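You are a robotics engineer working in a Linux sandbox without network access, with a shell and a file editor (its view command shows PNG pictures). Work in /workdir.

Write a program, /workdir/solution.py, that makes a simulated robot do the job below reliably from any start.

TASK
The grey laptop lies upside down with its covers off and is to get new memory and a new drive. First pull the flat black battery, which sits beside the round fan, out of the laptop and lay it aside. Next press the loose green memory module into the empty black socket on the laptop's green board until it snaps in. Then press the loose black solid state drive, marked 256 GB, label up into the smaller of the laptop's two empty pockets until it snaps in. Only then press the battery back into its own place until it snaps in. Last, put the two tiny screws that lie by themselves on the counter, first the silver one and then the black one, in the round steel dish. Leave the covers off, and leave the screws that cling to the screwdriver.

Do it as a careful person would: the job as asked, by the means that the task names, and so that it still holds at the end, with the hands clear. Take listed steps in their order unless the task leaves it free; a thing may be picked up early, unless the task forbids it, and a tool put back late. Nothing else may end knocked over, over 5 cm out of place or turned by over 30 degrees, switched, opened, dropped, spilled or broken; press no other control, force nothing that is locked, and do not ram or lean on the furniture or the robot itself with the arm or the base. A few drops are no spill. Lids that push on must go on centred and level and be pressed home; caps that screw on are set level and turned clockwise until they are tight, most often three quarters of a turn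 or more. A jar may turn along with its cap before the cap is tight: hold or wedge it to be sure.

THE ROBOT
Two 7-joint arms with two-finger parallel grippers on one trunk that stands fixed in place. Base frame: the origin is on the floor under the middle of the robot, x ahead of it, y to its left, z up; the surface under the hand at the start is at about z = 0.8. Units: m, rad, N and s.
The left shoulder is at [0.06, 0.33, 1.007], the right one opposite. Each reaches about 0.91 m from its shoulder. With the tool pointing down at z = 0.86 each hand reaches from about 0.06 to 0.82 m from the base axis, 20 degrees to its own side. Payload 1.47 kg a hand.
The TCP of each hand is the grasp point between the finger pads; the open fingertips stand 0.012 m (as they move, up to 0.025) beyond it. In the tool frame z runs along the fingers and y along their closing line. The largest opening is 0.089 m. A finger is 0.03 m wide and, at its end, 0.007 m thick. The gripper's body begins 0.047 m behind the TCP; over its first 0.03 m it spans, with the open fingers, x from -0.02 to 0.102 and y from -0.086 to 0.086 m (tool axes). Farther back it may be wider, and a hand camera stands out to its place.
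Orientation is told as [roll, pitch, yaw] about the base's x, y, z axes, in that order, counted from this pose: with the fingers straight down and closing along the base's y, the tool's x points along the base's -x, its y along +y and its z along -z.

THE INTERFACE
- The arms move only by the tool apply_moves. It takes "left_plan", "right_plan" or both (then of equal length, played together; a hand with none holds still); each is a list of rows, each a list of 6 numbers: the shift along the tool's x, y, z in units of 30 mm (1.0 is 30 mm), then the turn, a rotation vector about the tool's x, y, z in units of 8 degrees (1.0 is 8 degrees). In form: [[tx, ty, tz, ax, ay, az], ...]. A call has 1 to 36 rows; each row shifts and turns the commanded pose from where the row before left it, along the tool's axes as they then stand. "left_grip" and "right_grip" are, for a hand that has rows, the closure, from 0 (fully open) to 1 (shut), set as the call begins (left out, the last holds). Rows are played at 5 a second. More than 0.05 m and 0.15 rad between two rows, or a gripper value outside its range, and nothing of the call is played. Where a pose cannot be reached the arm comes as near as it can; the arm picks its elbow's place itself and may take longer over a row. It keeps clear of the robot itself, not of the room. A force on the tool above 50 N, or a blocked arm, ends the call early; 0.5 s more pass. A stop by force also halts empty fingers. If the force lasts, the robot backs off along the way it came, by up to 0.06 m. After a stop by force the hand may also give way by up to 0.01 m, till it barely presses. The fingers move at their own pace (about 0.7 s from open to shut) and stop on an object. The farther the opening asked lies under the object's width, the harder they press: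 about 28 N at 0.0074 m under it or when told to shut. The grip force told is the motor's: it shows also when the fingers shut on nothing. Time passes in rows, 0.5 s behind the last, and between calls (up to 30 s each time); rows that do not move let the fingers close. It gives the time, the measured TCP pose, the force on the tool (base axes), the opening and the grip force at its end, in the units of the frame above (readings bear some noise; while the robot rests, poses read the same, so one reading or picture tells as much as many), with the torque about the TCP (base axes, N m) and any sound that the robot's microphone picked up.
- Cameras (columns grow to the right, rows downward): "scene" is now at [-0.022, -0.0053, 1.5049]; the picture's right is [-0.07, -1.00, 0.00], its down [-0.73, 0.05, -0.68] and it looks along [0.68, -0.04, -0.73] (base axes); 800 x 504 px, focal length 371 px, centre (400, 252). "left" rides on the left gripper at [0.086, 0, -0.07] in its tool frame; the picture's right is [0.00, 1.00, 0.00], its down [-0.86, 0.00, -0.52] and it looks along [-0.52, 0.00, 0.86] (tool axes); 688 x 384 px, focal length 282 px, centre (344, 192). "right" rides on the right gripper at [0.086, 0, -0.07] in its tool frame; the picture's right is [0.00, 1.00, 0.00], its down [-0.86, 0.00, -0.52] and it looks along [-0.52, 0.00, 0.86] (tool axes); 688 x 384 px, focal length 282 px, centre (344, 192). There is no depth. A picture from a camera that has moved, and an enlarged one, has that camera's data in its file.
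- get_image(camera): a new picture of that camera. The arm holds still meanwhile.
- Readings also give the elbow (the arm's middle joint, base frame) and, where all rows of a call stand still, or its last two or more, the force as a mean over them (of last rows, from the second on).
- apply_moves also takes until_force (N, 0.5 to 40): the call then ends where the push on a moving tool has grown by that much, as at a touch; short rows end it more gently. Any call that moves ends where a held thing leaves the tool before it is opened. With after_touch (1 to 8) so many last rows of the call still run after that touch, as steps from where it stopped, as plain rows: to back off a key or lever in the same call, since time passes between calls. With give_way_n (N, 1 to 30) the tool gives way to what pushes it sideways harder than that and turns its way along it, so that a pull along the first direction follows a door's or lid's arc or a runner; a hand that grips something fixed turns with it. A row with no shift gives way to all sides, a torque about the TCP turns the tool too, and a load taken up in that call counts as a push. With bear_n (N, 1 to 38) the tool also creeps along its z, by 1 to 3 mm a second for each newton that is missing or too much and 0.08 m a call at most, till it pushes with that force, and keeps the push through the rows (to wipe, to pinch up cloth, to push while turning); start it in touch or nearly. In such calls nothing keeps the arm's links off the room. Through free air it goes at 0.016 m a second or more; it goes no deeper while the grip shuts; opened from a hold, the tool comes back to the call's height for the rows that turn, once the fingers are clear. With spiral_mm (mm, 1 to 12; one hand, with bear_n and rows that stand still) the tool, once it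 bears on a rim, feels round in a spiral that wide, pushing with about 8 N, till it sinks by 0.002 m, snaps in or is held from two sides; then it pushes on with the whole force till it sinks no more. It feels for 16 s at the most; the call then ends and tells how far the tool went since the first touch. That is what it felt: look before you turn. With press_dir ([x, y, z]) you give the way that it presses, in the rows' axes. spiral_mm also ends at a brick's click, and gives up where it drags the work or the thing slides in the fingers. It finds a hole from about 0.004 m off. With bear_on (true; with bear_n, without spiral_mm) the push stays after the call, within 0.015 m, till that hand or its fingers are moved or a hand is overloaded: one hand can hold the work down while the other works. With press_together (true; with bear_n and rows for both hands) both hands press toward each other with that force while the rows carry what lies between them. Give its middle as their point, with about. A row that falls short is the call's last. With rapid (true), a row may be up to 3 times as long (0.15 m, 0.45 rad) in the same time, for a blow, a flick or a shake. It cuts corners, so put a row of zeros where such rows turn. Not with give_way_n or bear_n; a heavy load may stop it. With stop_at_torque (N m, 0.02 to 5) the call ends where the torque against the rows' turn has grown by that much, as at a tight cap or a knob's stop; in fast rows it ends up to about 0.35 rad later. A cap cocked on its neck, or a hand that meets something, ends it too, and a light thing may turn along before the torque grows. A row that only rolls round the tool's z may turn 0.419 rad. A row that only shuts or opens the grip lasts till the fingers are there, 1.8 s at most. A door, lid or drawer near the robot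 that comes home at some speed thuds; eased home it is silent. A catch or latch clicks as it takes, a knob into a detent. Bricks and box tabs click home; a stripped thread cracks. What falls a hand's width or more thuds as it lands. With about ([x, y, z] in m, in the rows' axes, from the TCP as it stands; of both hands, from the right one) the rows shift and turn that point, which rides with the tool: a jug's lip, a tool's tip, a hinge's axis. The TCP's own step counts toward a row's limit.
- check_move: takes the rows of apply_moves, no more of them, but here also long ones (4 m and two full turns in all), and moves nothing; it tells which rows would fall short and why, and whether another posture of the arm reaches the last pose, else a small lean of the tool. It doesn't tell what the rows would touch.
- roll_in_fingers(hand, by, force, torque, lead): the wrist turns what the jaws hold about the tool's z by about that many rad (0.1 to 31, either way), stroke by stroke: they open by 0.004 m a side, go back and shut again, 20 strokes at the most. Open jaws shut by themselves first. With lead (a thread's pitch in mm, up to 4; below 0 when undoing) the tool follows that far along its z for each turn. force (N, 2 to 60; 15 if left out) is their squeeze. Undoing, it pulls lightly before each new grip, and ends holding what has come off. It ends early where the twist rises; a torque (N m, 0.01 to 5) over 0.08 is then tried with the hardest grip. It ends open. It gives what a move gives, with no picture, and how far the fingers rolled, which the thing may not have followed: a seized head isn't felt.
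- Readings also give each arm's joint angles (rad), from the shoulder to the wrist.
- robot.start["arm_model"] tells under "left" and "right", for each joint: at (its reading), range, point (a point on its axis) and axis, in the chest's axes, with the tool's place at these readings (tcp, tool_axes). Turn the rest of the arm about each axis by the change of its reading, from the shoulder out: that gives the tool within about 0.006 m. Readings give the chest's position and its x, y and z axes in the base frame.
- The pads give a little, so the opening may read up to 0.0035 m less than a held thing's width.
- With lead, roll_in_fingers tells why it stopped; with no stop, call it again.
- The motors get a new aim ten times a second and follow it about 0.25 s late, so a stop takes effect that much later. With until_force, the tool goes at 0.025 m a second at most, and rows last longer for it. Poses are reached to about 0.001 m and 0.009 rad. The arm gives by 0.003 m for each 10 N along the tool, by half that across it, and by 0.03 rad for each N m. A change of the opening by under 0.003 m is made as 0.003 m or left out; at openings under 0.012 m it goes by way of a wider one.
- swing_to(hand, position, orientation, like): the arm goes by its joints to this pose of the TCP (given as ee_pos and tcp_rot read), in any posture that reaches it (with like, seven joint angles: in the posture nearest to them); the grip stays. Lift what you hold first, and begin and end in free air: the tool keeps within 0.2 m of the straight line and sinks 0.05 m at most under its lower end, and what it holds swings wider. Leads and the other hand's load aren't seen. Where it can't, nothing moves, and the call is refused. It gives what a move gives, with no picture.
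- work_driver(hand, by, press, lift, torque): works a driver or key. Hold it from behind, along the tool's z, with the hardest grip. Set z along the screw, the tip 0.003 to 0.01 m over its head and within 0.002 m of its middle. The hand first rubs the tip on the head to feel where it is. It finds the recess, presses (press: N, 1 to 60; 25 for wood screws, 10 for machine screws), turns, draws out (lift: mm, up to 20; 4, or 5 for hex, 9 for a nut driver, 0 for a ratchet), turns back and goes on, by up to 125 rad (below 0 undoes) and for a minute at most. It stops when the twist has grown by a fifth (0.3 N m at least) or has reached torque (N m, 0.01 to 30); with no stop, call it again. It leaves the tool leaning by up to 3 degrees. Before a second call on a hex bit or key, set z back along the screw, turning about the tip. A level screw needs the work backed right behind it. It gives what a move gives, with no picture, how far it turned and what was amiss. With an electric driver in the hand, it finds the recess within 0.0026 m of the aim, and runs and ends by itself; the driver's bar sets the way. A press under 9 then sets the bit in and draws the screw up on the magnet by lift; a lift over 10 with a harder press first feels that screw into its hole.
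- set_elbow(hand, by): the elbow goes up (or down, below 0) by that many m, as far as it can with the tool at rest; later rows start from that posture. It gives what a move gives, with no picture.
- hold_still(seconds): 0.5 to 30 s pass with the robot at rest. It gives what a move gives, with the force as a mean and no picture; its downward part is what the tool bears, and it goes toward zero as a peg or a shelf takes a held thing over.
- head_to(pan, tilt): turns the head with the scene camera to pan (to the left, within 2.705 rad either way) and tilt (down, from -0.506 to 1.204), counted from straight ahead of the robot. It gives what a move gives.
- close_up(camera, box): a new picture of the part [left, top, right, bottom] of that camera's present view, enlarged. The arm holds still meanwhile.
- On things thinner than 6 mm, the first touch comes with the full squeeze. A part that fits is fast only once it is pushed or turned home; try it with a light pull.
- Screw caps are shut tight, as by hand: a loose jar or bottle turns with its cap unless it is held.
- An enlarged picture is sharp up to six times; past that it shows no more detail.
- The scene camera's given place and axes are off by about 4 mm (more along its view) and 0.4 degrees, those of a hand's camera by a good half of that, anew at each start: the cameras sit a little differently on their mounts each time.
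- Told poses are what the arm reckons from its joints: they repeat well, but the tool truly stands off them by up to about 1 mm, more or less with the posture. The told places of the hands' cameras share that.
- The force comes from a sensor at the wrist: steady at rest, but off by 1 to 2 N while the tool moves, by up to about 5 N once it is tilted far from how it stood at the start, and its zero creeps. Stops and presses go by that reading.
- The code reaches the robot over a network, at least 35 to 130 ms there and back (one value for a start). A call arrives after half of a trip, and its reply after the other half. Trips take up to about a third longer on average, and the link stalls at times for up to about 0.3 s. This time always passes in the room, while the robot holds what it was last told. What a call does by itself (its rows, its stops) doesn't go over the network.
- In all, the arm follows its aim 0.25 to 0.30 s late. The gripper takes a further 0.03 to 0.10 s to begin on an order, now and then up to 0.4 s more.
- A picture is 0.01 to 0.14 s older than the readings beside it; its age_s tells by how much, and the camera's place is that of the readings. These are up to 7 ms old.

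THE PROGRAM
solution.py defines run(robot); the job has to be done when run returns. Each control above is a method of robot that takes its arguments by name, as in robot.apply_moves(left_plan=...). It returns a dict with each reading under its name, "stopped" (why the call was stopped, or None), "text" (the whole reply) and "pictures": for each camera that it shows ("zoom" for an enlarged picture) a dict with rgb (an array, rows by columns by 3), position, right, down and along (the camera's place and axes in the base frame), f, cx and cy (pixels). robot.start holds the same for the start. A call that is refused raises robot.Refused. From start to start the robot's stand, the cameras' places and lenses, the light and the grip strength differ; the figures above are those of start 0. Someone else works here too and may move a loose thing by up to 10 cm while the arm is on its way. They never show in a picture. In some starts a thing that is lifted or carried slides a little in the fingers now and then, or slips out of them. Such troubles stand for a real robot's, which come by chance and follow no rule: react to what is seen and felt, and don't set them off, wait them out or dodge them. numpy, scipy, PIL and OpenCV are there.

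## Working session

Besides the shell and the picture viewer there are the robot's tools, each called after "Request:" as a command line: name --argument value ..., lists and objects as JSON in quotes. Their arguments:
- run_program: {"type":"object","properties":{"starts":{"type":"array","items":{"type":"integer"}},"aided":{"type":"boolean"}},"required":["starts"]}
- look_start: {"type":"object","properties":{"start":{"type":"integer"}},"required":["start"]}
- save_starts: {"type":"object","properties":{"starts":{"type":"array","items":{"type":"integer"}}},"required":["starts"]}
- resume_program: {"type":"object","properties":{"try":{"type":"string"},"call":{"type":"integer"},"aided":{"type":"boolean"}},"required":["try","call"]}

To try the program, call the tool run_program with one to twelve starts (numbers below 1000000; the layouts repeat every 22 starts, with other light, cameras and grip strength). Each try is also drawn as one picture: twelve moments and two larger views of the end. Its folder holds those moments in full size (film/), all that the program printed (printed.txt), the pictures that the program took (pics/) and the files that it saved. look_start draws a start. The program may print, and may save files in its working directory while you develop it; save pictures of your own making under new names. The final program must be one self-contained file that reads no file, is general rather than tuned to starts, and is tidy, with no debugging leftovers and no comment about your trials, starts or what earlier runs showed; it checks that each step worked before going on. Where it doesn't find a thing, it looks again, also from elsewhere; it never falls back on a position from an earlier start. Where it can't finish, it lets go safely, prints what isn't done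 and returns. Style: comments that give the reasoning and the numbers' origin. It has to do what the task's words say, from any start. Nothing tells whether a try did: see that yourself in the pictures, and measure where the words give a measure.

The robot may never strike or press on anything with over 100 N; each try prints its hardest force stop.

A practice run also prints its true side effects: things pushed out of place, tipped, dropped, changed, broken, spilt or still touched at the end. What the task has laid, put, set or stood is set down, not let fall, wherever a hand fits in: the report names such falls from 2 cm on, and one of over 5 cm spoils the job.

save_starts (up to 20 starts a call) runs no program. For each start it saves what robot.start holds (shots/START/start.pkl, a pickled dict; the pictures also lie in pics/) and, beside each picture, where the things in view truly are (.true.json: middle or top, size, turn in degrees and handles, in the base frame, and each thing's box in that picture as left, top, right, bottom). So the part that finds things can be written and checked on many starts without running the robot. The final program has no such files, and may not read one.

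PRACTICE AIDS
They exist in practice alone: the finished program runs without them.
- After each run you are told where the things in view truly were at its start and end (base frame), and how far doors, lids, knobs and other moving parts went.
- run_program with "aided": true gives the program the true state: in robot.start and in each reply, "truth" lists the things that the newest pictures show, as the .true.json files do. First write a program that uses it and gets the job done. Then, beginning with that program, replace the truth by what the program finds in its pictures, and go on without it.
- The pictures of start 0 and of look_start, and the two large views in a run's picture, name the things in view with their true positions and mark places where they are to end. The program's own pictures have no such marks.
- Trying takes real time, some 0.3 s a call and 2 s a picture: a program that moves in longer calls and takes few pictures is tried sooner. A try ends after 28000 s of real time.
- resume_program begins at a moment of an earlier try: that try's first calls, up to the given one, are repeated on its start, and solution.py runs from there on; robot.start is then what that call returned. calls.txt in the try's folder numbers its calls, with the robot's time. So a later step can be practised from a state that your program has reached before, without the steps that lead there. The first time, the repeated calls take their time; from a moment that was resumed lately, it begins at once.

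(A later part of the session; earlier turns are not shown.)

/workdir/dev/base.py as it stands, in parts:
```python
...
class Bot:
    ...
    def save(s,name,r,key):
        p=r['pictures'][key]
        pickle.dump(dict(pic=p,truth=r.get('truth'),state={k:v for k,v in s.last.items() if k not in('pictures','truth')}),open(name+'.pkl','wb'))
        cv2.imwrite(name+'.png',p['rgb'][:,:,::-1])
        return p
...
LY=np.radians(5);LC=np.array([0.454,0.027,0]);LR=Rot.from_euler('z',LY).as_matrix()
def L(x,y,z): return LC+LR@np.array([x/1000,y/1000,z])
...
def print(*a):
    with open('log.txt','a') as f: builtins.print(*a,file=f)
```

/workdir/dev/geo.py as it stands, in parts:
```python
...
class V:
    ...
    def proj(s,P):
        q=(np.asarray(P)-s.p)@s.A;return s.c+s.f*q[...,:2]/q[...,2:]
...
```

```bash
cd /workdir && cat solution.py && ls runs/004_start0 runs/006_start0 runs/003_start0 runs/005_start0 shots/0 shots/0/pics
```

```text
import numpy as np, cv2, pickle
from scipy.spatial.transform import Rotation as Rot
R0=np.diag([-1.,1.,-1.])
def rpy(r=0,p=0,y=0): return Rot.from_euler('xyz',[r,p,y]).as_matrix()@R0
class Bot:
    def __init__(s,robot):
        s.r=robot; s.last=robot.start; s.n=0; s.cmd={h:s.pose(h) for h in('left','right')}
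    def up(s,r):
        if 'left_ee_pos' in r: s.last=r
        return r
    def pose(s,h):
        return np.array(s.last[h+'_ee_pos']), rpy(*s.last[h+'_tcp_rot'])
    def rows(s,p0,Ra,p1,Rb,step=0.04,turn=0.12,n=None):
        rv=Rot.from_matrix(Ra.T@Rb).as_rotvec()
        if n is None: n=int(max(1,np.ceil(np.linalg.norm(p1-p0)/step),np.ceil(np.linalg.norm(rv)/turn)))
        out=[];R=Ra
        for i in range(n):
            out.append(list(map(float,np.r_[R.T@(p1-p0)/n/0.03, np.degrees(rv/n)/8])))
            R=R@Rot.from_rotvec(rv/n).as_matrix()
        return out
    def play(s,h,rows,grip=None,**k):
        a={h+'_plan':rows}
        if grip is not None: a[h+'_grip']=grip
        return s.up(s.r.apply_moves(**a,**k))
    def go(s,h,p,R=None,grip=None,step=0.04,still=0,**k):
        p0,Ra=s.cmd[h]
        if R is None: R=Ra
        rows=s.rows(p0,Ra,np.array(p,float),R,step)+[[0.]*6]*still
        for i in range(0,len(rows),36):
            r=s.play(h,rows[i:i+36],grip,**k)
            if r['stopped']: break
        p=np.array(p,float)
        if r['stopped']:
            d=p-p0; p=p0+d*((s.pose(h)[0]-p0)@d)/(d@d)
        s.cmd[h]=(p,R)
        s.tell(h,'go '+str(np.round(p,4)))
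        return r
    def tell(s,h,t=''):
        r=s.last
        print(h,t,'| t',r['clock'],'p',r[h+'_ee_pos'],'r',r[h+'_tcp_rot'],'F',r[h+'_wrist_force'],'T',r[h+'_torque'],'w',r[h+'_grip_width'],'gf',r[h+'_gripper_force'],(r['stopped'] or '')[:60],r.get('heard',''))
    def true(s,*n): print('   TRUE',[(t['name'][:18],np.round((np.array(t['centre'])-LC)@LR*1000,1).tolist(),t.get('yaw'),t.get('tilt')) for t in s.r.get_image(camera=n[0])['truth'] if any(k in t['name'] for k in n[1:]) or t['name']=='laptop'])
    def save(s,name,r,key):
        p=r['pictures'][key]
        pickle.dump(dict(pic=p,truth=r.get('truth'),state={k:v for k,v in s.last.items() if k not in('pictures','truth')}),open(name+'.pkl','wb'))
        cv2.imwrite(name+'.png',p['rgb'][:,:,::-1])
        return p
    def pic(s,c,name): return s.save(name,s.r.get_image(camera=c),c)
    def zoom(s,c,box,name): return s.save(name,s.r.close_up(camera=c,box=box),'zoom')
CAM=np.array([0.086,0,-0.07])
def cam_over(p,h,yaw=0):
    R=rpy(0,0.5443,yaw)
    return np.array([p[0],p[1],p[2]+h])-R@CAM,R
def cam_at(p,d,pitch,yaw):
    R=rpy(0,pitch,yaw); along=R@np.array([-0.5177,0,0.8556])
    return np.array(p)-d*along-R@CAM,R
def box_at(pic,p,zoom):
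    d=np.array(p)-pic['position']; z=d@pic['along']
    u=pic['cx']+pic['f']*(d@pic['right'])/z; v=pic['cy']+pic['f']*(d@pic['down'])/z
    H,W=pic['rgb'].shape[:2]; w,h=W/zoom/2,H/zoom/2
    u=np.clip(u,w,W-w);v=np.clip(v,h,H-h)
    return [int(u-w),int(v-h),int(u+w),int(v+h)]
LY=np.radians(5);LC=np.array([0.454,0.027,0]);LR=Rot.from_euler('z',LY).as_matrix()
def L(x,y,z): return LC+LR@np.array([x/1000,y/1000,z])
def ext(w): return np.interp(w,[0,6.1,12.9,26.9,40.1,52.7,61.9,70.7,79.9,88.7],[24.6,25.1,25.4,25.3,24.3,22.6,20.8,18.5,15.9,12.1])/1000
def G(w): return float(np.clip(1-w/88.7,0,1))
Z=[0.]*6
import builtins
def print(*a):
    with open('log.txt','a') as f: builtins.print(*a,file=f)
def run(robot):
    b=Bot(robot);h='right';R=rpy(0,0,-1.0)
    def tr(tag):
        print('   ',tag,[(t['name'][:12],t['centre'],t.get('tilt'),t.get('top_z')) for t in b.last['truth'] if t['name'] in('laptop screw','anti-slip mat','cross-head screwdriver')])
    def zoom(n): 
        r=robot.close_up(camera=h,box=[286,215,401,279]);b.save(n,r,'zoom');b.last['truth']=r['truth'];tr(n)
    b.go('left',[0.35,0.5,0.95],rpy(0,0,1.0))
    def pick(P,back,n):
        b.go(h,[*P,0.85],R,grip=G(16));b.go(h,[*P,0.832],R);zoom(n+'a')
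        b.go(h,[*P,0.82],R,step=0.0004,until_force=2);tr('touch')
        b.go(h,b.cmd[h][0]+[0,0,back],R);zoom(n+'b')
        b.play(h,[Z]*2,grip=1);b.tell(h,'grip');tr('grip')
        b.go(h,b.cmd[h][0]+[0,0,0.008],R,step=0.002);zoom(n+'c')
    P=[0.62,-0.24]
    pick(P,0.0012,'s')
    for k,back in enumerate([0.0012,0.0008,0.0016,0.0005,0.0]):
        b.go(h,b.cmd[h][0]+[0,0,0.004],rpy(0,0.3,-1.0));b.play(h,[Z]*3,grip=G(30));b.go(h,b.cmd[h][0]+[0,0,0.02],R,still=5)
        r=robot.close_up(camera=h,box=[229,150,459,278]);b.save(f'd{k}',r,'zoom')
        c=[t for t in r['truth'] if t['name']=='laptop screw'];print(c)
        if c: P=c[0]['centre'][:2]
        pick(P,back,f'l{k}')
    b.play(h,[Z]*3,grip=G(30))
runs/003_start0:
calls.txt
film
film.png
l_pocket.pkl
l_pocket.png
l_pocket_z.pkl
l_pocket_z.png
l_ssd.pkl
l_ssd.png
l_ssd_far.pkl
l_ssd_far.png
l_ssd_z.pkl
l_ssd_z.png
pics
printed.txt
r_bat.pkl
r_bat.png
r_bat_z.pkl
r_bat_z.png
r_lap_far.pkl
r_lap_far.png
r_lap_zoom.pkl
r_lap_zoom.png
r_ram.pkl
r_ram.png
r_ram_z.pkl
r_ram_z.png
r_right_far.pkl
r_right_far.png
r_sock.pkl
r_sock.png
r_sock_z.pkl
r_sock_z.png
scene.pkl
scene.png
scene_z.pkl
scene_z.png
solution.py

runs/004_start0:
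blk0.pkl
blk0.png
blk0z.pkl
blk0z.png
blk1.pkl
blk1.png
blk1z.pkl
blk1z.png
blk2.pkl
blk2.png
blk2z.pkl
blk2z.png
calls.txt
dish.pkl
dish.png
dishz.pkl
dishz.png
film
film.png
g0.1.pkl
g0.1.png
g0.2.pkl
g0.2.png
g0.3.pkl
g0.3.png
g0.4.pkl
g0.4.png
g0.55.pkl
g0.55.png
g0.7.pkl
g0.7.png
g0.85.pkl
g0.85.png
g0.93.pkl
g0.93.png
g0.pkl
g0.png
g1.0.pkl
g1.0.png
pics
printed.txt
ram0.pkl
ram0.png
ram0z.pkl
ram0z.png
ram1.pkl
ram1.png
ram1z.pkl
ram1z.png
ram2.pkl
ram2.png
ram2z.pkl
ram2z.png
sil0.pkl
sil0.png
sil0z.pkl
sil0z.png
sil1.pkl
sil1.png
sil1z.pkl
sil1z.png
sil2.pkl
sil2.png
sil2z.pkl
sil2z.png
solution.py
v00.pkl
v00.png
v00z.pkl
v00z.png
v01.pkl
v01.png
v01z.pkl
v01z.png
v02.pkl
v02.png
v02z.pkl
v02z.png
v03.pkl
v03.png
v03z.pkl
v03z.png
v04.pkl
v04.png
v04z.pkl
v04z.png
v05.pkl
v05.png
v05z.pkl
v05z.png
v06.pkl
v06.png
v06z.pkl
v06z.png
v07.pkl
v07.png
v07z.pkl
v07z.png
v08.pkl
v08.png
v08z.pkl
v08z.png
v09.pkl
v09.png
v09z.pkl
v09z.png
v10.pkl
v10.png
v10z.pkl
v10z.png
v11.pkl
v11.png
v11z.pkl
v11z.png
v12.pkl
v12.png
v12z.pkl
v12z.png

runs/005_start0:
aside.pkl
aside.png
calls.txt
film
film.png
held0.pkl
held0.png
held1.pkl
held1.png
held2.pkl
held2.png
pics
printed.txt
seat.pkl
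seat.png
solution.py

runs/006_start0:
calls.txt
end.pkl
end.png
end0.pkl
end0.png
end1.pkl
end1.png
end2.pkl
end2.png
film
film.png
pics
printed.txt
ramheld.pkl
ramheld.png
ramin.pkl
ramin.png
ramover.pkl
ramover.png
solution.py
ssd0.pkl
ssd0.png
ssdin.pkl
ssdin.png
ssdin2.pkl
ssdin2.png
ssdover.pkl
ssdover.png
ssdtouch.pkl
ssdtouch.png

shots/0:
pics
start.pkl

shots/0/pics:
000_left.json
000_left.png
000_left.true.json
000_right.json
000_right.png
000_right.true.json
000_scene.json
000_scene.png
000_scene.true.json
```

View /workdir/shots/0/pics/000_scene.png

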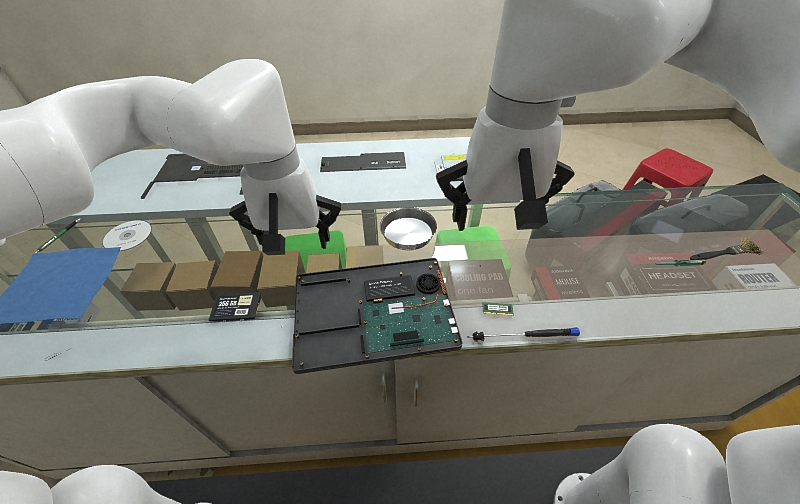

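```bash
cd /workdir && cat dev/mont.py && python3 dev/mont.py /tmp/a.png 2 1 runs/003_start0/r_lap_far.png runs/003_start0/r_right_far.png runs/003_start0/l_ssd_far.png runs/003_start0/r_ram_z.png runs/003_start0/l_ssd_z.png runs/003_start0/r_sock_z.png
```

```text
import sys
from PIL import Image
out=sys.argv[1]; cols=int(sys.argv[2]); sc=float(sys.argv[3]); fs=sys.argv[4:]
ims=[Image.open(f).convert('RGB') for f in fs]
ims=[i.resize((int(i.width*sc),int(i.height*sc)),Image.LANCZOS) for i in ims]
w=max(i.width for i in ims);h=max(i.height for i in ims)
W=Image.new('RGB',(w*cols,h*((len(ims)+cols-1)//cols)))
for k,i in enumerate(ims): W.paste(i,((k%cols)*w,(k//cols)*h))
W.save(out)
```

View /tmp/a.png

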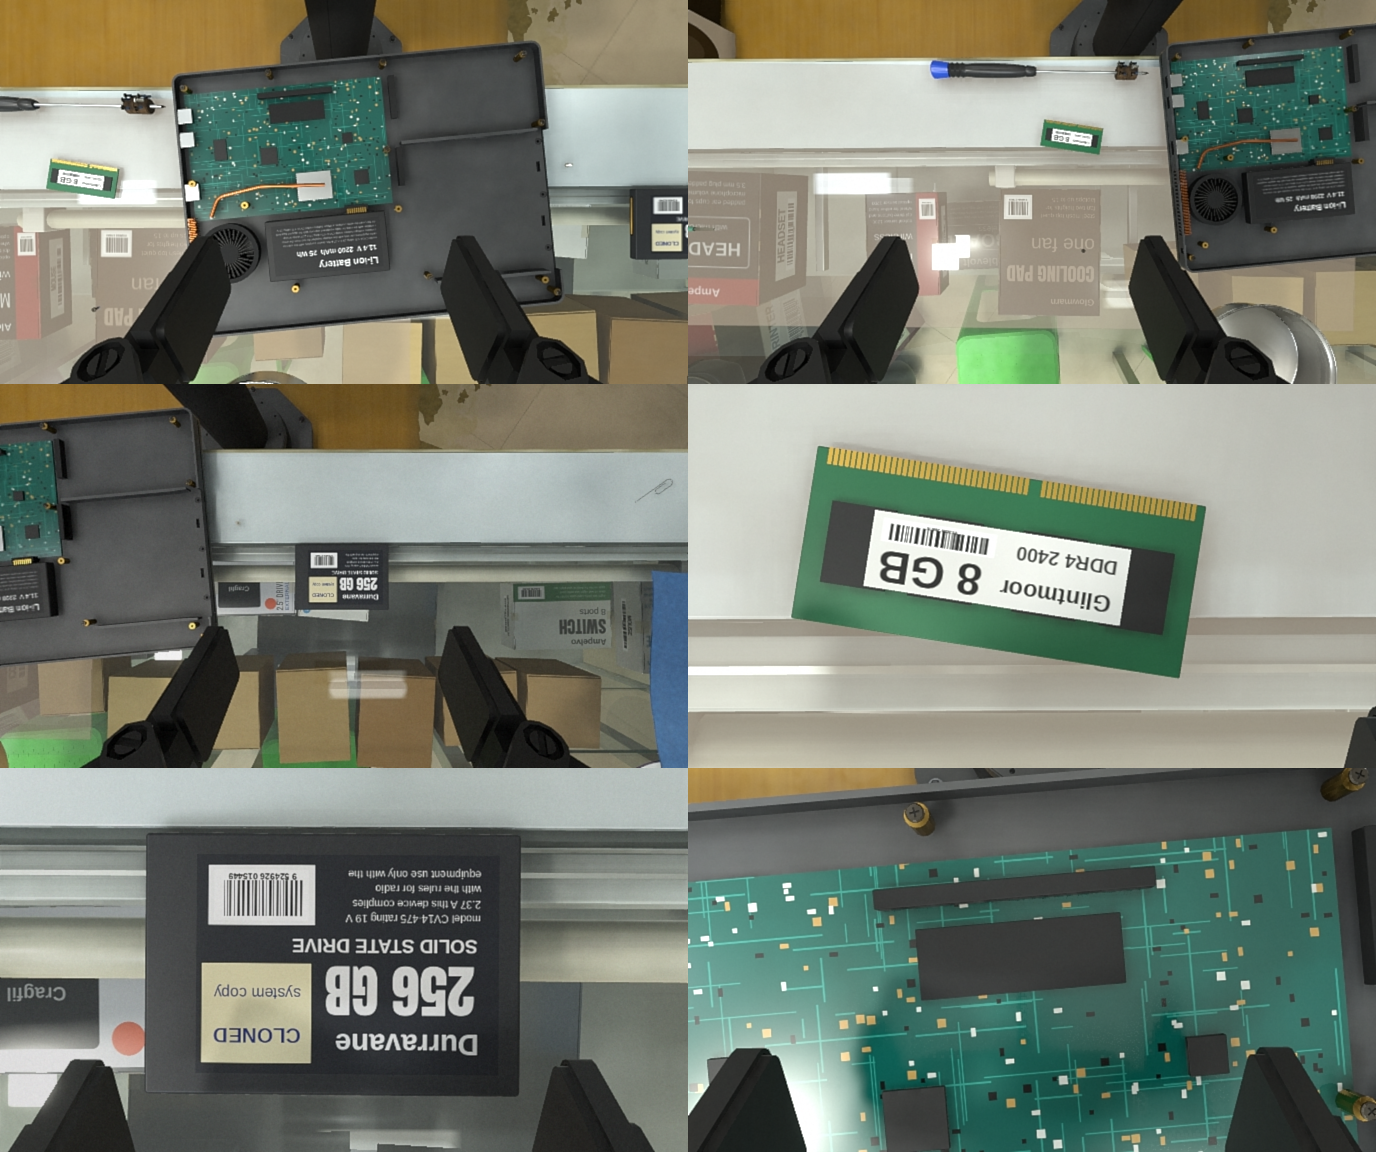

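```bash
cd /workdir && ls runs/006_start0/pics | head -8 && cat runs/006_start0/pics/$(ls runs/006_start0/pics | grep json | tail -1) | head -c 900; echo; grep -h -i "pop" runs/008_start*/log.txt | cut -c1-230 | head -20; python3 - <<'E'
import pickle
for n in ['003_start0/r_ram_z','003_start0/l_ssd_z','003_start0/r_bat_z','006_start0/end0','006_start0/end1','006_start0/end2']:
    d=pickle.load(open(f'/workdir/runs/{n}.pkl','rb'));p=d['pic']
    print(n,p['position'],p['along'],p['f'],p['rgb'].shape,[k for k in p if k!='rgb'] if 'ram' in n else '')
    for t in d['truth']:
        if t['name'] in('laptop','laptop battery','solid state drive','eight gigabyte memory module'): print('   ',{k:v for k,v in t.items() if k in('name','centre','size','yaw','tilt','top_z')})
E
```

```text
055_zoom.json
055_zoom.png
061_right.json
061_right.png
062_right.json
062_right.png
066_right.json
066_right.png
{"position": [0.4987, -0.0126, 0.994], "right": [-0.0848, 0.9964, 0.0034], "down": [0.9964, 0.0848, -0.0012], "along": [-0.0014, 0.0032, -1.0], "f": 563.9, "cx": 344.0, "cy": 192.0, "age_s": 0.123}
right go [ 0.556 -0.011  0.865] | t 11.2 p [0.5564, -0.0111, 0.8655] r [0.002, 0.004, -1.484] F [0.2, 0.4, -2.0] T [-0.06, 0.04, 0.0] w 0.0559 gf 27.4  pop
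right go [ 0.5528 -0.0118  0.8225] | t 96.5 p [0.5567, -0.0087, 0.836] r [0.004, 0.006, -1.482] F [-0.1, 0.4, 17.6] T [-0.12, 0.38, 0.09] w 0.0559 gf 27.7  pop
right go [ 0.556 -0.011  0.865] | t 11.4 p [0.5565, -0.0111, 0.8645] r [0.002, -0.004, -1.48] F [0.0, -0.2, -1.5] T [0.01, 0.02, 0.0] w 0.0562 gf 27.5  pop
right go [ 0.558  -0.0105  0.8365] | t 100.6 p [0.5605, -0.0096, 0.8361] r [0.004, 0.007, -1.463] F [-0.3, -0.3, 0.9] T [-0.04, 0.0, -0.02] w 0.0562 gf 27.6 stopped in row 1 (right hand): the force on the tool passed  pop
right go [ 0.556 -0.061  0.865] | t 11.6 p [0.5555, -0.0612, 0.8645] r [0.003, 0.0, -1.486] F [-0.4, 0.2, -1.2] T [-0.03, -0.06, 0.0] w 0.056 gf 27.6  pop
right go [ 0.5613 -0.0588  0.8361] | t 104.7 p [0.5618, -0.0596, 0.8363] r [0.004, 0.007, -1.466] F [-0.3, 1.0, -0.1] T [-0.16, -0.1, 0.01] w 0.056 gf 27.9  pop
right go [ 0.506 -0.011  0.865] | t 11.5 p [0.5058, -0.0115, 0.8655] r [0.004, 0.003, -1.484] F [-0.1, 0.1, -1.4] T [-0.02, -0.01, -0.01] w 0.0562 gf 27.7  pop
right go [ 0.556 -0.061  0.865] | t 11.2 p [0.5563, -0.0616, 0.8644] r [-0.002, 0.0, -1.482] F [-0.1, 0.3, -1.3] T [-0.05, -0.02, 0.0] w 0.056 gf 28.2  pop
right go [ 0.4335 -0.0894  0.8321] | t 39.5 p [0.4345, -0.0887, 0.8347] r [-0.002, -0.009, 0.08] F [-1.0, -0.5, 5.5] T [-0.13, 0.08, 0.0] w 0.0675 gf 28.1  pop
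right go [ 0.506 -0.011  0.865] | t 11.5 p [0.5065, -0.011, 0.8645] r [0.0, 0.003, -1.486] F [-0.1, 0.0, -1.6] T [0.01, 0.0, -0.01] w 0.056 gf 27.5  pop
right go [ 0.5058 -0.0101  0.8353] | t 108.8 p [0.5089, -0.0115, 0.8353] r [-0.003, 0.007, -1.487] F [-0.2, -0.5, -0.3] T [-0.03, -0.04, -0.02] w 0.056 gf 28.1 stopped in row 1 (right hand): the force on the tool passed  pop
right go [ 0.556  -0.011   0.8653] | t 11.1 p [0.5565, -0.0113, 0.8653] r [-0.004, -0.002, -1.482] F [0.4, 0.2, -0.4] T [-0.01, 0.05, 0.01] w 0.0353 gf 3.4 stopped in row 6 (right hand): the held thing left the tool; pop
right go [ 0.5608 -0.0106  0.8358] | t 100.4 p [0.5602, -0.0123, 0.8363] r [-0.004, -0.002, -1.468] F [0.3, 0.0, 0.4] T [0.03, -0.08, 0.0] w 0.0561 gf 27.9 stopped in row 1 (right hand): the force on the tool passed  pop
right go [ 0.556 -0.061  0.865] | t 11.5 p [0.5564, -0.0613, 0.8638] r [-0.002, -0.002, -1.483] F [0.0, -0.2, -1.5] T [0.03, 0.0, 0.0] w 0.0561 gf 28.3  pop
right go [ 0.506 -0.011  0.865] | t 11.3 p [0.5065, -0.0108, 0.8644] r [0.003, -0.002, -1.48] F [0.0, -0.1, -1.4] T [0.01, 0.0, 0.0] w 0.0559 gf 27.3  pop
right go [ 0.556 -0.011  0.865] | t 12.2 p [0.5561, -0.0109, 0.8651] r [0.0, 0.0, -1.485] F [0.1, 0.0, -1.5] T [0.0, 0.01, -0.01] w 0.056 gf 27.9  pop
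right go [ 0.556 -0.061  0.865] | t 11.9 p [0.5554, -0.0613, 0.8648] r [0.004, 0.004, -1.485] F [0.6, -0.1, -0.9] T [0.02, 0.09, 0.0] w 0.056 gf 27.5  pop
right go [ 0.5562 -0.0598  0.8363] | t 97.8 p [0.5557, -0.0598, 0.8366] r [0.004, 0.0, -1.482] F [1.5, 0.4, 1.4] T [-0.01, -0.1, -0.02] w 0.056 gf 27.9  pop
right go [ 0.506 -0.011  0.865] | t 12.0 p [0.5052, -0.0112, 0.8648] r [-0.001, 0.0, -1.484] F [0.1, 0.1, -1.4] T [-0.02, 0.01, 0.0] w 0.056 gf 27.6  pop
003_start0/r_ram_z [ 0.4423 -0.2496  0.9489] [-0.003  -0.0034 -1.    ] 845.8 (384, 688, 3) ['position', 'right', 'down', 'along', 'f', 'cx', 'cy', 'age_s']
    {'name': 'laptop', 'centre': [0.454, 0.027, 0.816], 'size': [0.344, 0.246, 0.014], 'yaw': -85.0, 'tilt': 0}
    {'name': 'eight gigabyte memory module', 'centre': [0.442, -0.252, 0.804], 'size': [0.068, 0.03, 0.004], 'yaw': -99.0, 'tilt': 0}
    {'name': 'solid state drive', 'centre': [0.49, 0.34, 0.803], 'size': [0.1, 0.07, 0.007], 'yaw': -90.0, 'tilt': 0}
    {'name': 'laptop battery', 'centre': [0.505, -0.011, 0.818], 'size': [0.112, 0.058, 0.009], 'yaw': -85.0, 'tilt': 0}
003_start0/l_ssd_z [0.4899 0.3406 0.9502] [ 4.0e-04 -7.9e-03 -1.0e+00] 563.9 (384, 688, 3) 
    {'name': 'laptop', 'centre': [0.454, 0.027, 0.816], 'size': [0.344, 0.246, 0.014], 'yaw': -85.0, 'tilt': 0}
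    {'name': 'solid state drive', 'centre': [0.49, 0.34, 0.803], 'size': [0.1, 0.07, 0.007], 'yaw': -90.0, 'tilt': 0}
    {'name': 'eight gigabyte memory module', 'centre': [0.442, -0.252, 0.804], 'size': [0.068, 0.03, 0.004], 'yaw': -99.0, 'tilt': 0}
003_start0/r_bat_z [ 0.506  -0.0104  0.9596] [-0.002  0.001 -1.   ] 563.9 (384, 688, 3) 
    {'name': 'laptop', 'centre': [0.454, 0.027, 0.816], 'size': [0.344, 0.246, 0.014], 'yaw': -85.0, 'tilt': 0}
    {'name': 'laptop battery', 'centre': [0.505, -0.011, 0.818], 'size': [0.112, 0.058, 0.009], 'yaw': -85.0, 'tilt': 0}
    {'name': 'solid state drive', 'centre': [0.49, 0.34, 0.803], 'size': [0.1, 0.07, 0.007], 'yaw': -90.0, 'tilt': 0}
    {'name': 'eight gigabyte memory module', 'centre': [0.442, -0.252, 0.804], 'size': [0.068, 0.03, 0.004], 'yaw': -99.0, 'tilt': 0}
006_start0/end0 [ 0.3816 -0.0399  0.9944] [ 4.0e-04  5.2e-03 -1.0e+00] 563.9 (384, 688, 3) 
    {'name': 'laptop', 'centre': [0.456, 0.028, 0.816], 'size': [0.344, 0.246, 0.014], 'yaw': -84.0, 'tilt': 0}
    {'name': 'eight gigabyte memory module', 'centre': [0.384, -0.04, 0.819], 'size': [0.068, 0.03, 0.004], 'yaw': -85.0, 'tilt': 0}
    {'name': 'laptop battery', 'centre': [0.507, -0.01, 0.818], 'size': [0.112, 0.058, 0.009], 'yaw': -85.0, 'tilt': 0}
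    {'name': 'solid state drive', 'centre': [0.37, 0.104, 0.816], 'size': [0.1, 0.07, 0.007], 'yaw': -84.0, 'tilt': 0}
006_start0/end1 [0.3706 0.0903 0.9945] [-9.e-04  6.e-04 -1.e+00] 563.9 (384, 688, 3) 
    {'name': 'laptop', 'centre': [0.456, 0.028, 0.816], 'size': [0.344, 0.246, 0.014], 'yaw': -84.0, 'tilt': 0}
    {'name': 'solid state drive', 'centre': [0.37, 0.104, 0.816], 'size': [0.1, 0.07, 0.007], 'yaw': -84.0, 'tilt': 0}
    {'name': 'eight gigabyte memory module', 'centre': [0.384, -0.04, 0.819], 'size': [0.068, 0.03, 0.004], 'yaw': -85.0, 'tilt': 0}
    {'name': 'laptop battery', 'centre': [0.507, -0.01, 0.818], 'size': [0.112, 0.058, 0.009], 'yaw': -85.0, 'tilt': 0}
006_start0/end2 [ 0.4987 -0.0126  0.994 ] [-0.0014  0.0032 -1.    ] 563.9 (384, 688, 3) 
    {'name': 'laptop', 'centre': [0.456, 0.028, 0.816], 'size': [0.344, 0.246, 0.014], 'yaw': -84.0, 'tilt': 0}
    {'name': 'laptop battery', 'centre': [0.507, -0.01, 0.818], 'size': [0.112, 0.058, 0.009], 'yaw': -85.0, 'tilt': 0}
    {'name': 'eight gigabyte memory module', 'centre': [0.384, -0.04, 0.819], 'size': [0.068, 0.03, 0.004], 'yaw': -85.0, 'tilt': 0}
    {'name': 'solid state drive', 'centre': [0.37, 0.104, 0.816], 'size': [0.1, 0.07, 0.007], 'yaw': -84.0, 'tilt': 0}
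```

```bash
cd /workdir && cat > dev/m1.py <<'E'
from geo import *
from PIL import Image, ImageDraw
fix=np.load('/workdir/dev/fix0.npy')
def flat(v,c,yaw,box,res):
    x0,x1,y0,y1=box
    X,Y=np.meshgrid(np.arange(x0+res/2,x1,res),np.arange(y0+res/2,y1,res),indexing='ij')
    R=Rot.from_euler('z',yaw).as_matrix()
    P=np.array(c)+np.stack([X,Y,0*X],-1)@R.T/1000
    m=v.proj(P).astype(np.float32)
    return cv2.remap(v.rgb,m[...,0],m[...,1],cv2.INTER_CUBIC)
def show(img,box,res,name,g=10):
    im=Image.fromarray(img);d=ImageDraw.Draw(im)
    for x in range(int(np.ceil(box[0]/g))*g,box[1],g):
        r=(x-box[0])/res;d.line([(0,r),(12,r)],fill='red');d.text((14,r-5),str(x),fill='red')
    for y in range(int(np.ceil(box[2]/g))*g,box[3],g):
        r=(y-box[2])/res;d.line([(r,0),(r,12)],fill='red');d.text((r-5,14),str(y),fill='red')
    im.save(name)
if __name__=='__main__':
    v=V('/workdir/runs/003_start0/r_ram_z.pkl',fix)
    b=(-20,20,-60,60);show(flat(v,[.442,-.252,.8055],np.radians(-9),b,.1),b,.1,'/tmp/m.png')
    v=V('/workdir/runs/003_start0/r_bat_z.pkl',fix)
    b=(-35,35,-60,60);show(flat(v,L(48.8,-43.3,.8215),LY,b,.1),b,.1,'/tmp/b.png')
    v=V('/workdir/runs/003_start0/l_ssd_z.pkl')
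    b=(-40,40,-60,60);show(flat(v,[.49,.34,.807],0,b,.1),b,.1,'/tmp/d.png')
    ims=[np.array(Image.open(f'/tmp/{k}.png')) for k in 'mbd']
    Image.fromarray(np.vstack(ims[:2])).save('/tmp/a.png')
E
cd dev && python3 m1.py
```

```text
(no output)
```

View /tmp/a.png

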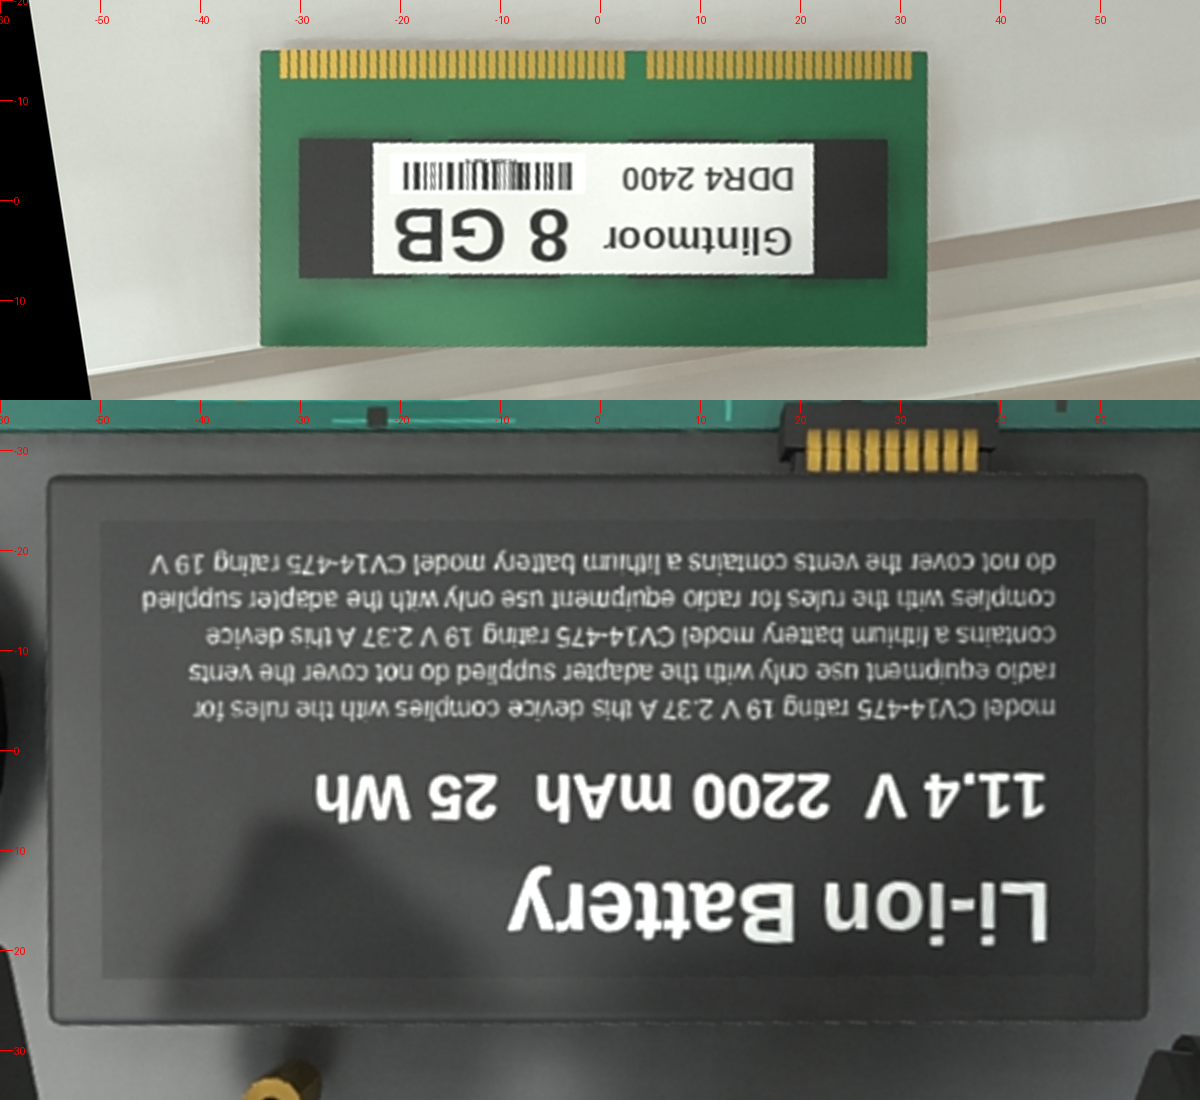

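View /tmp/d.png

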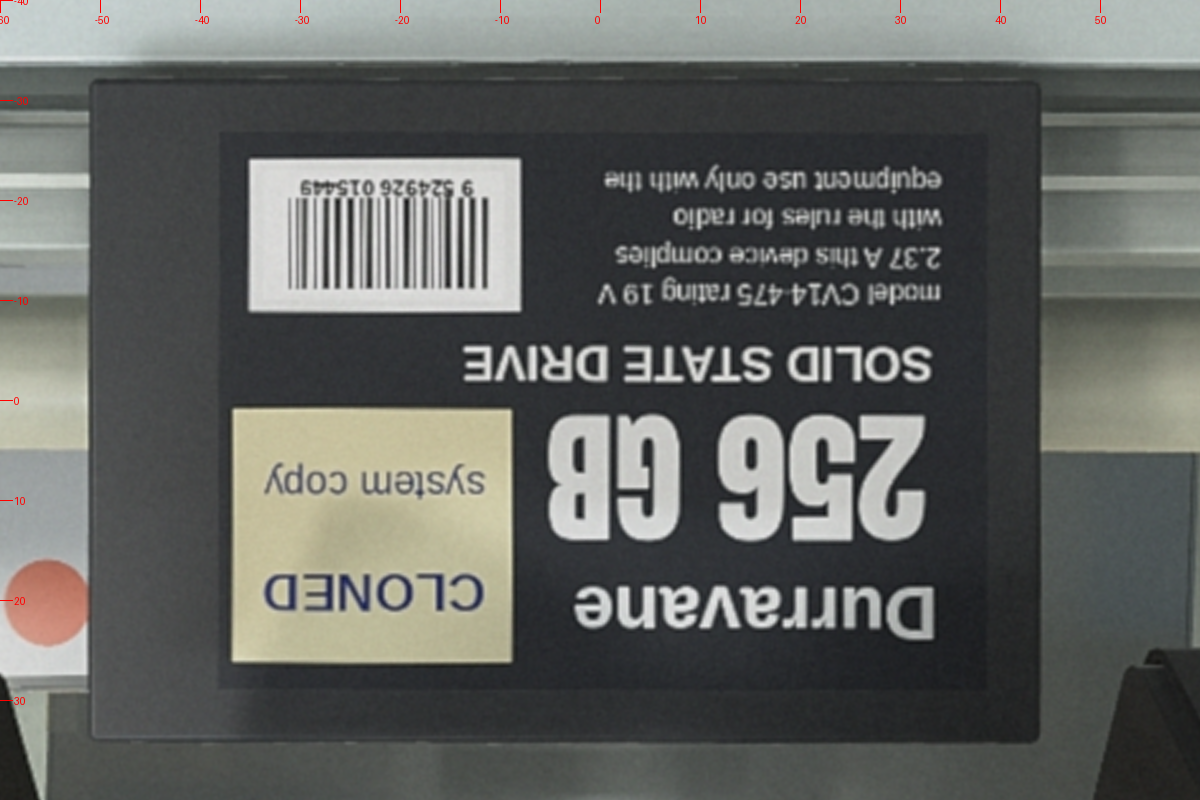

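```bash
cd /workdir/dev && cat > m2.py <<'E'
from m1 import *
v=V('/workdir/runs/004_start0/v00z.pkl',fix);print(v.p,v.A[:,2],v.f,fix*1000)
b=(-115,25,-175,45);show(flat(v,L(0,0,.8147),LY,b,1/6),b,1/6,'/tmp/a.png')
E
python3 m2.py
```

```text
(no output)
```

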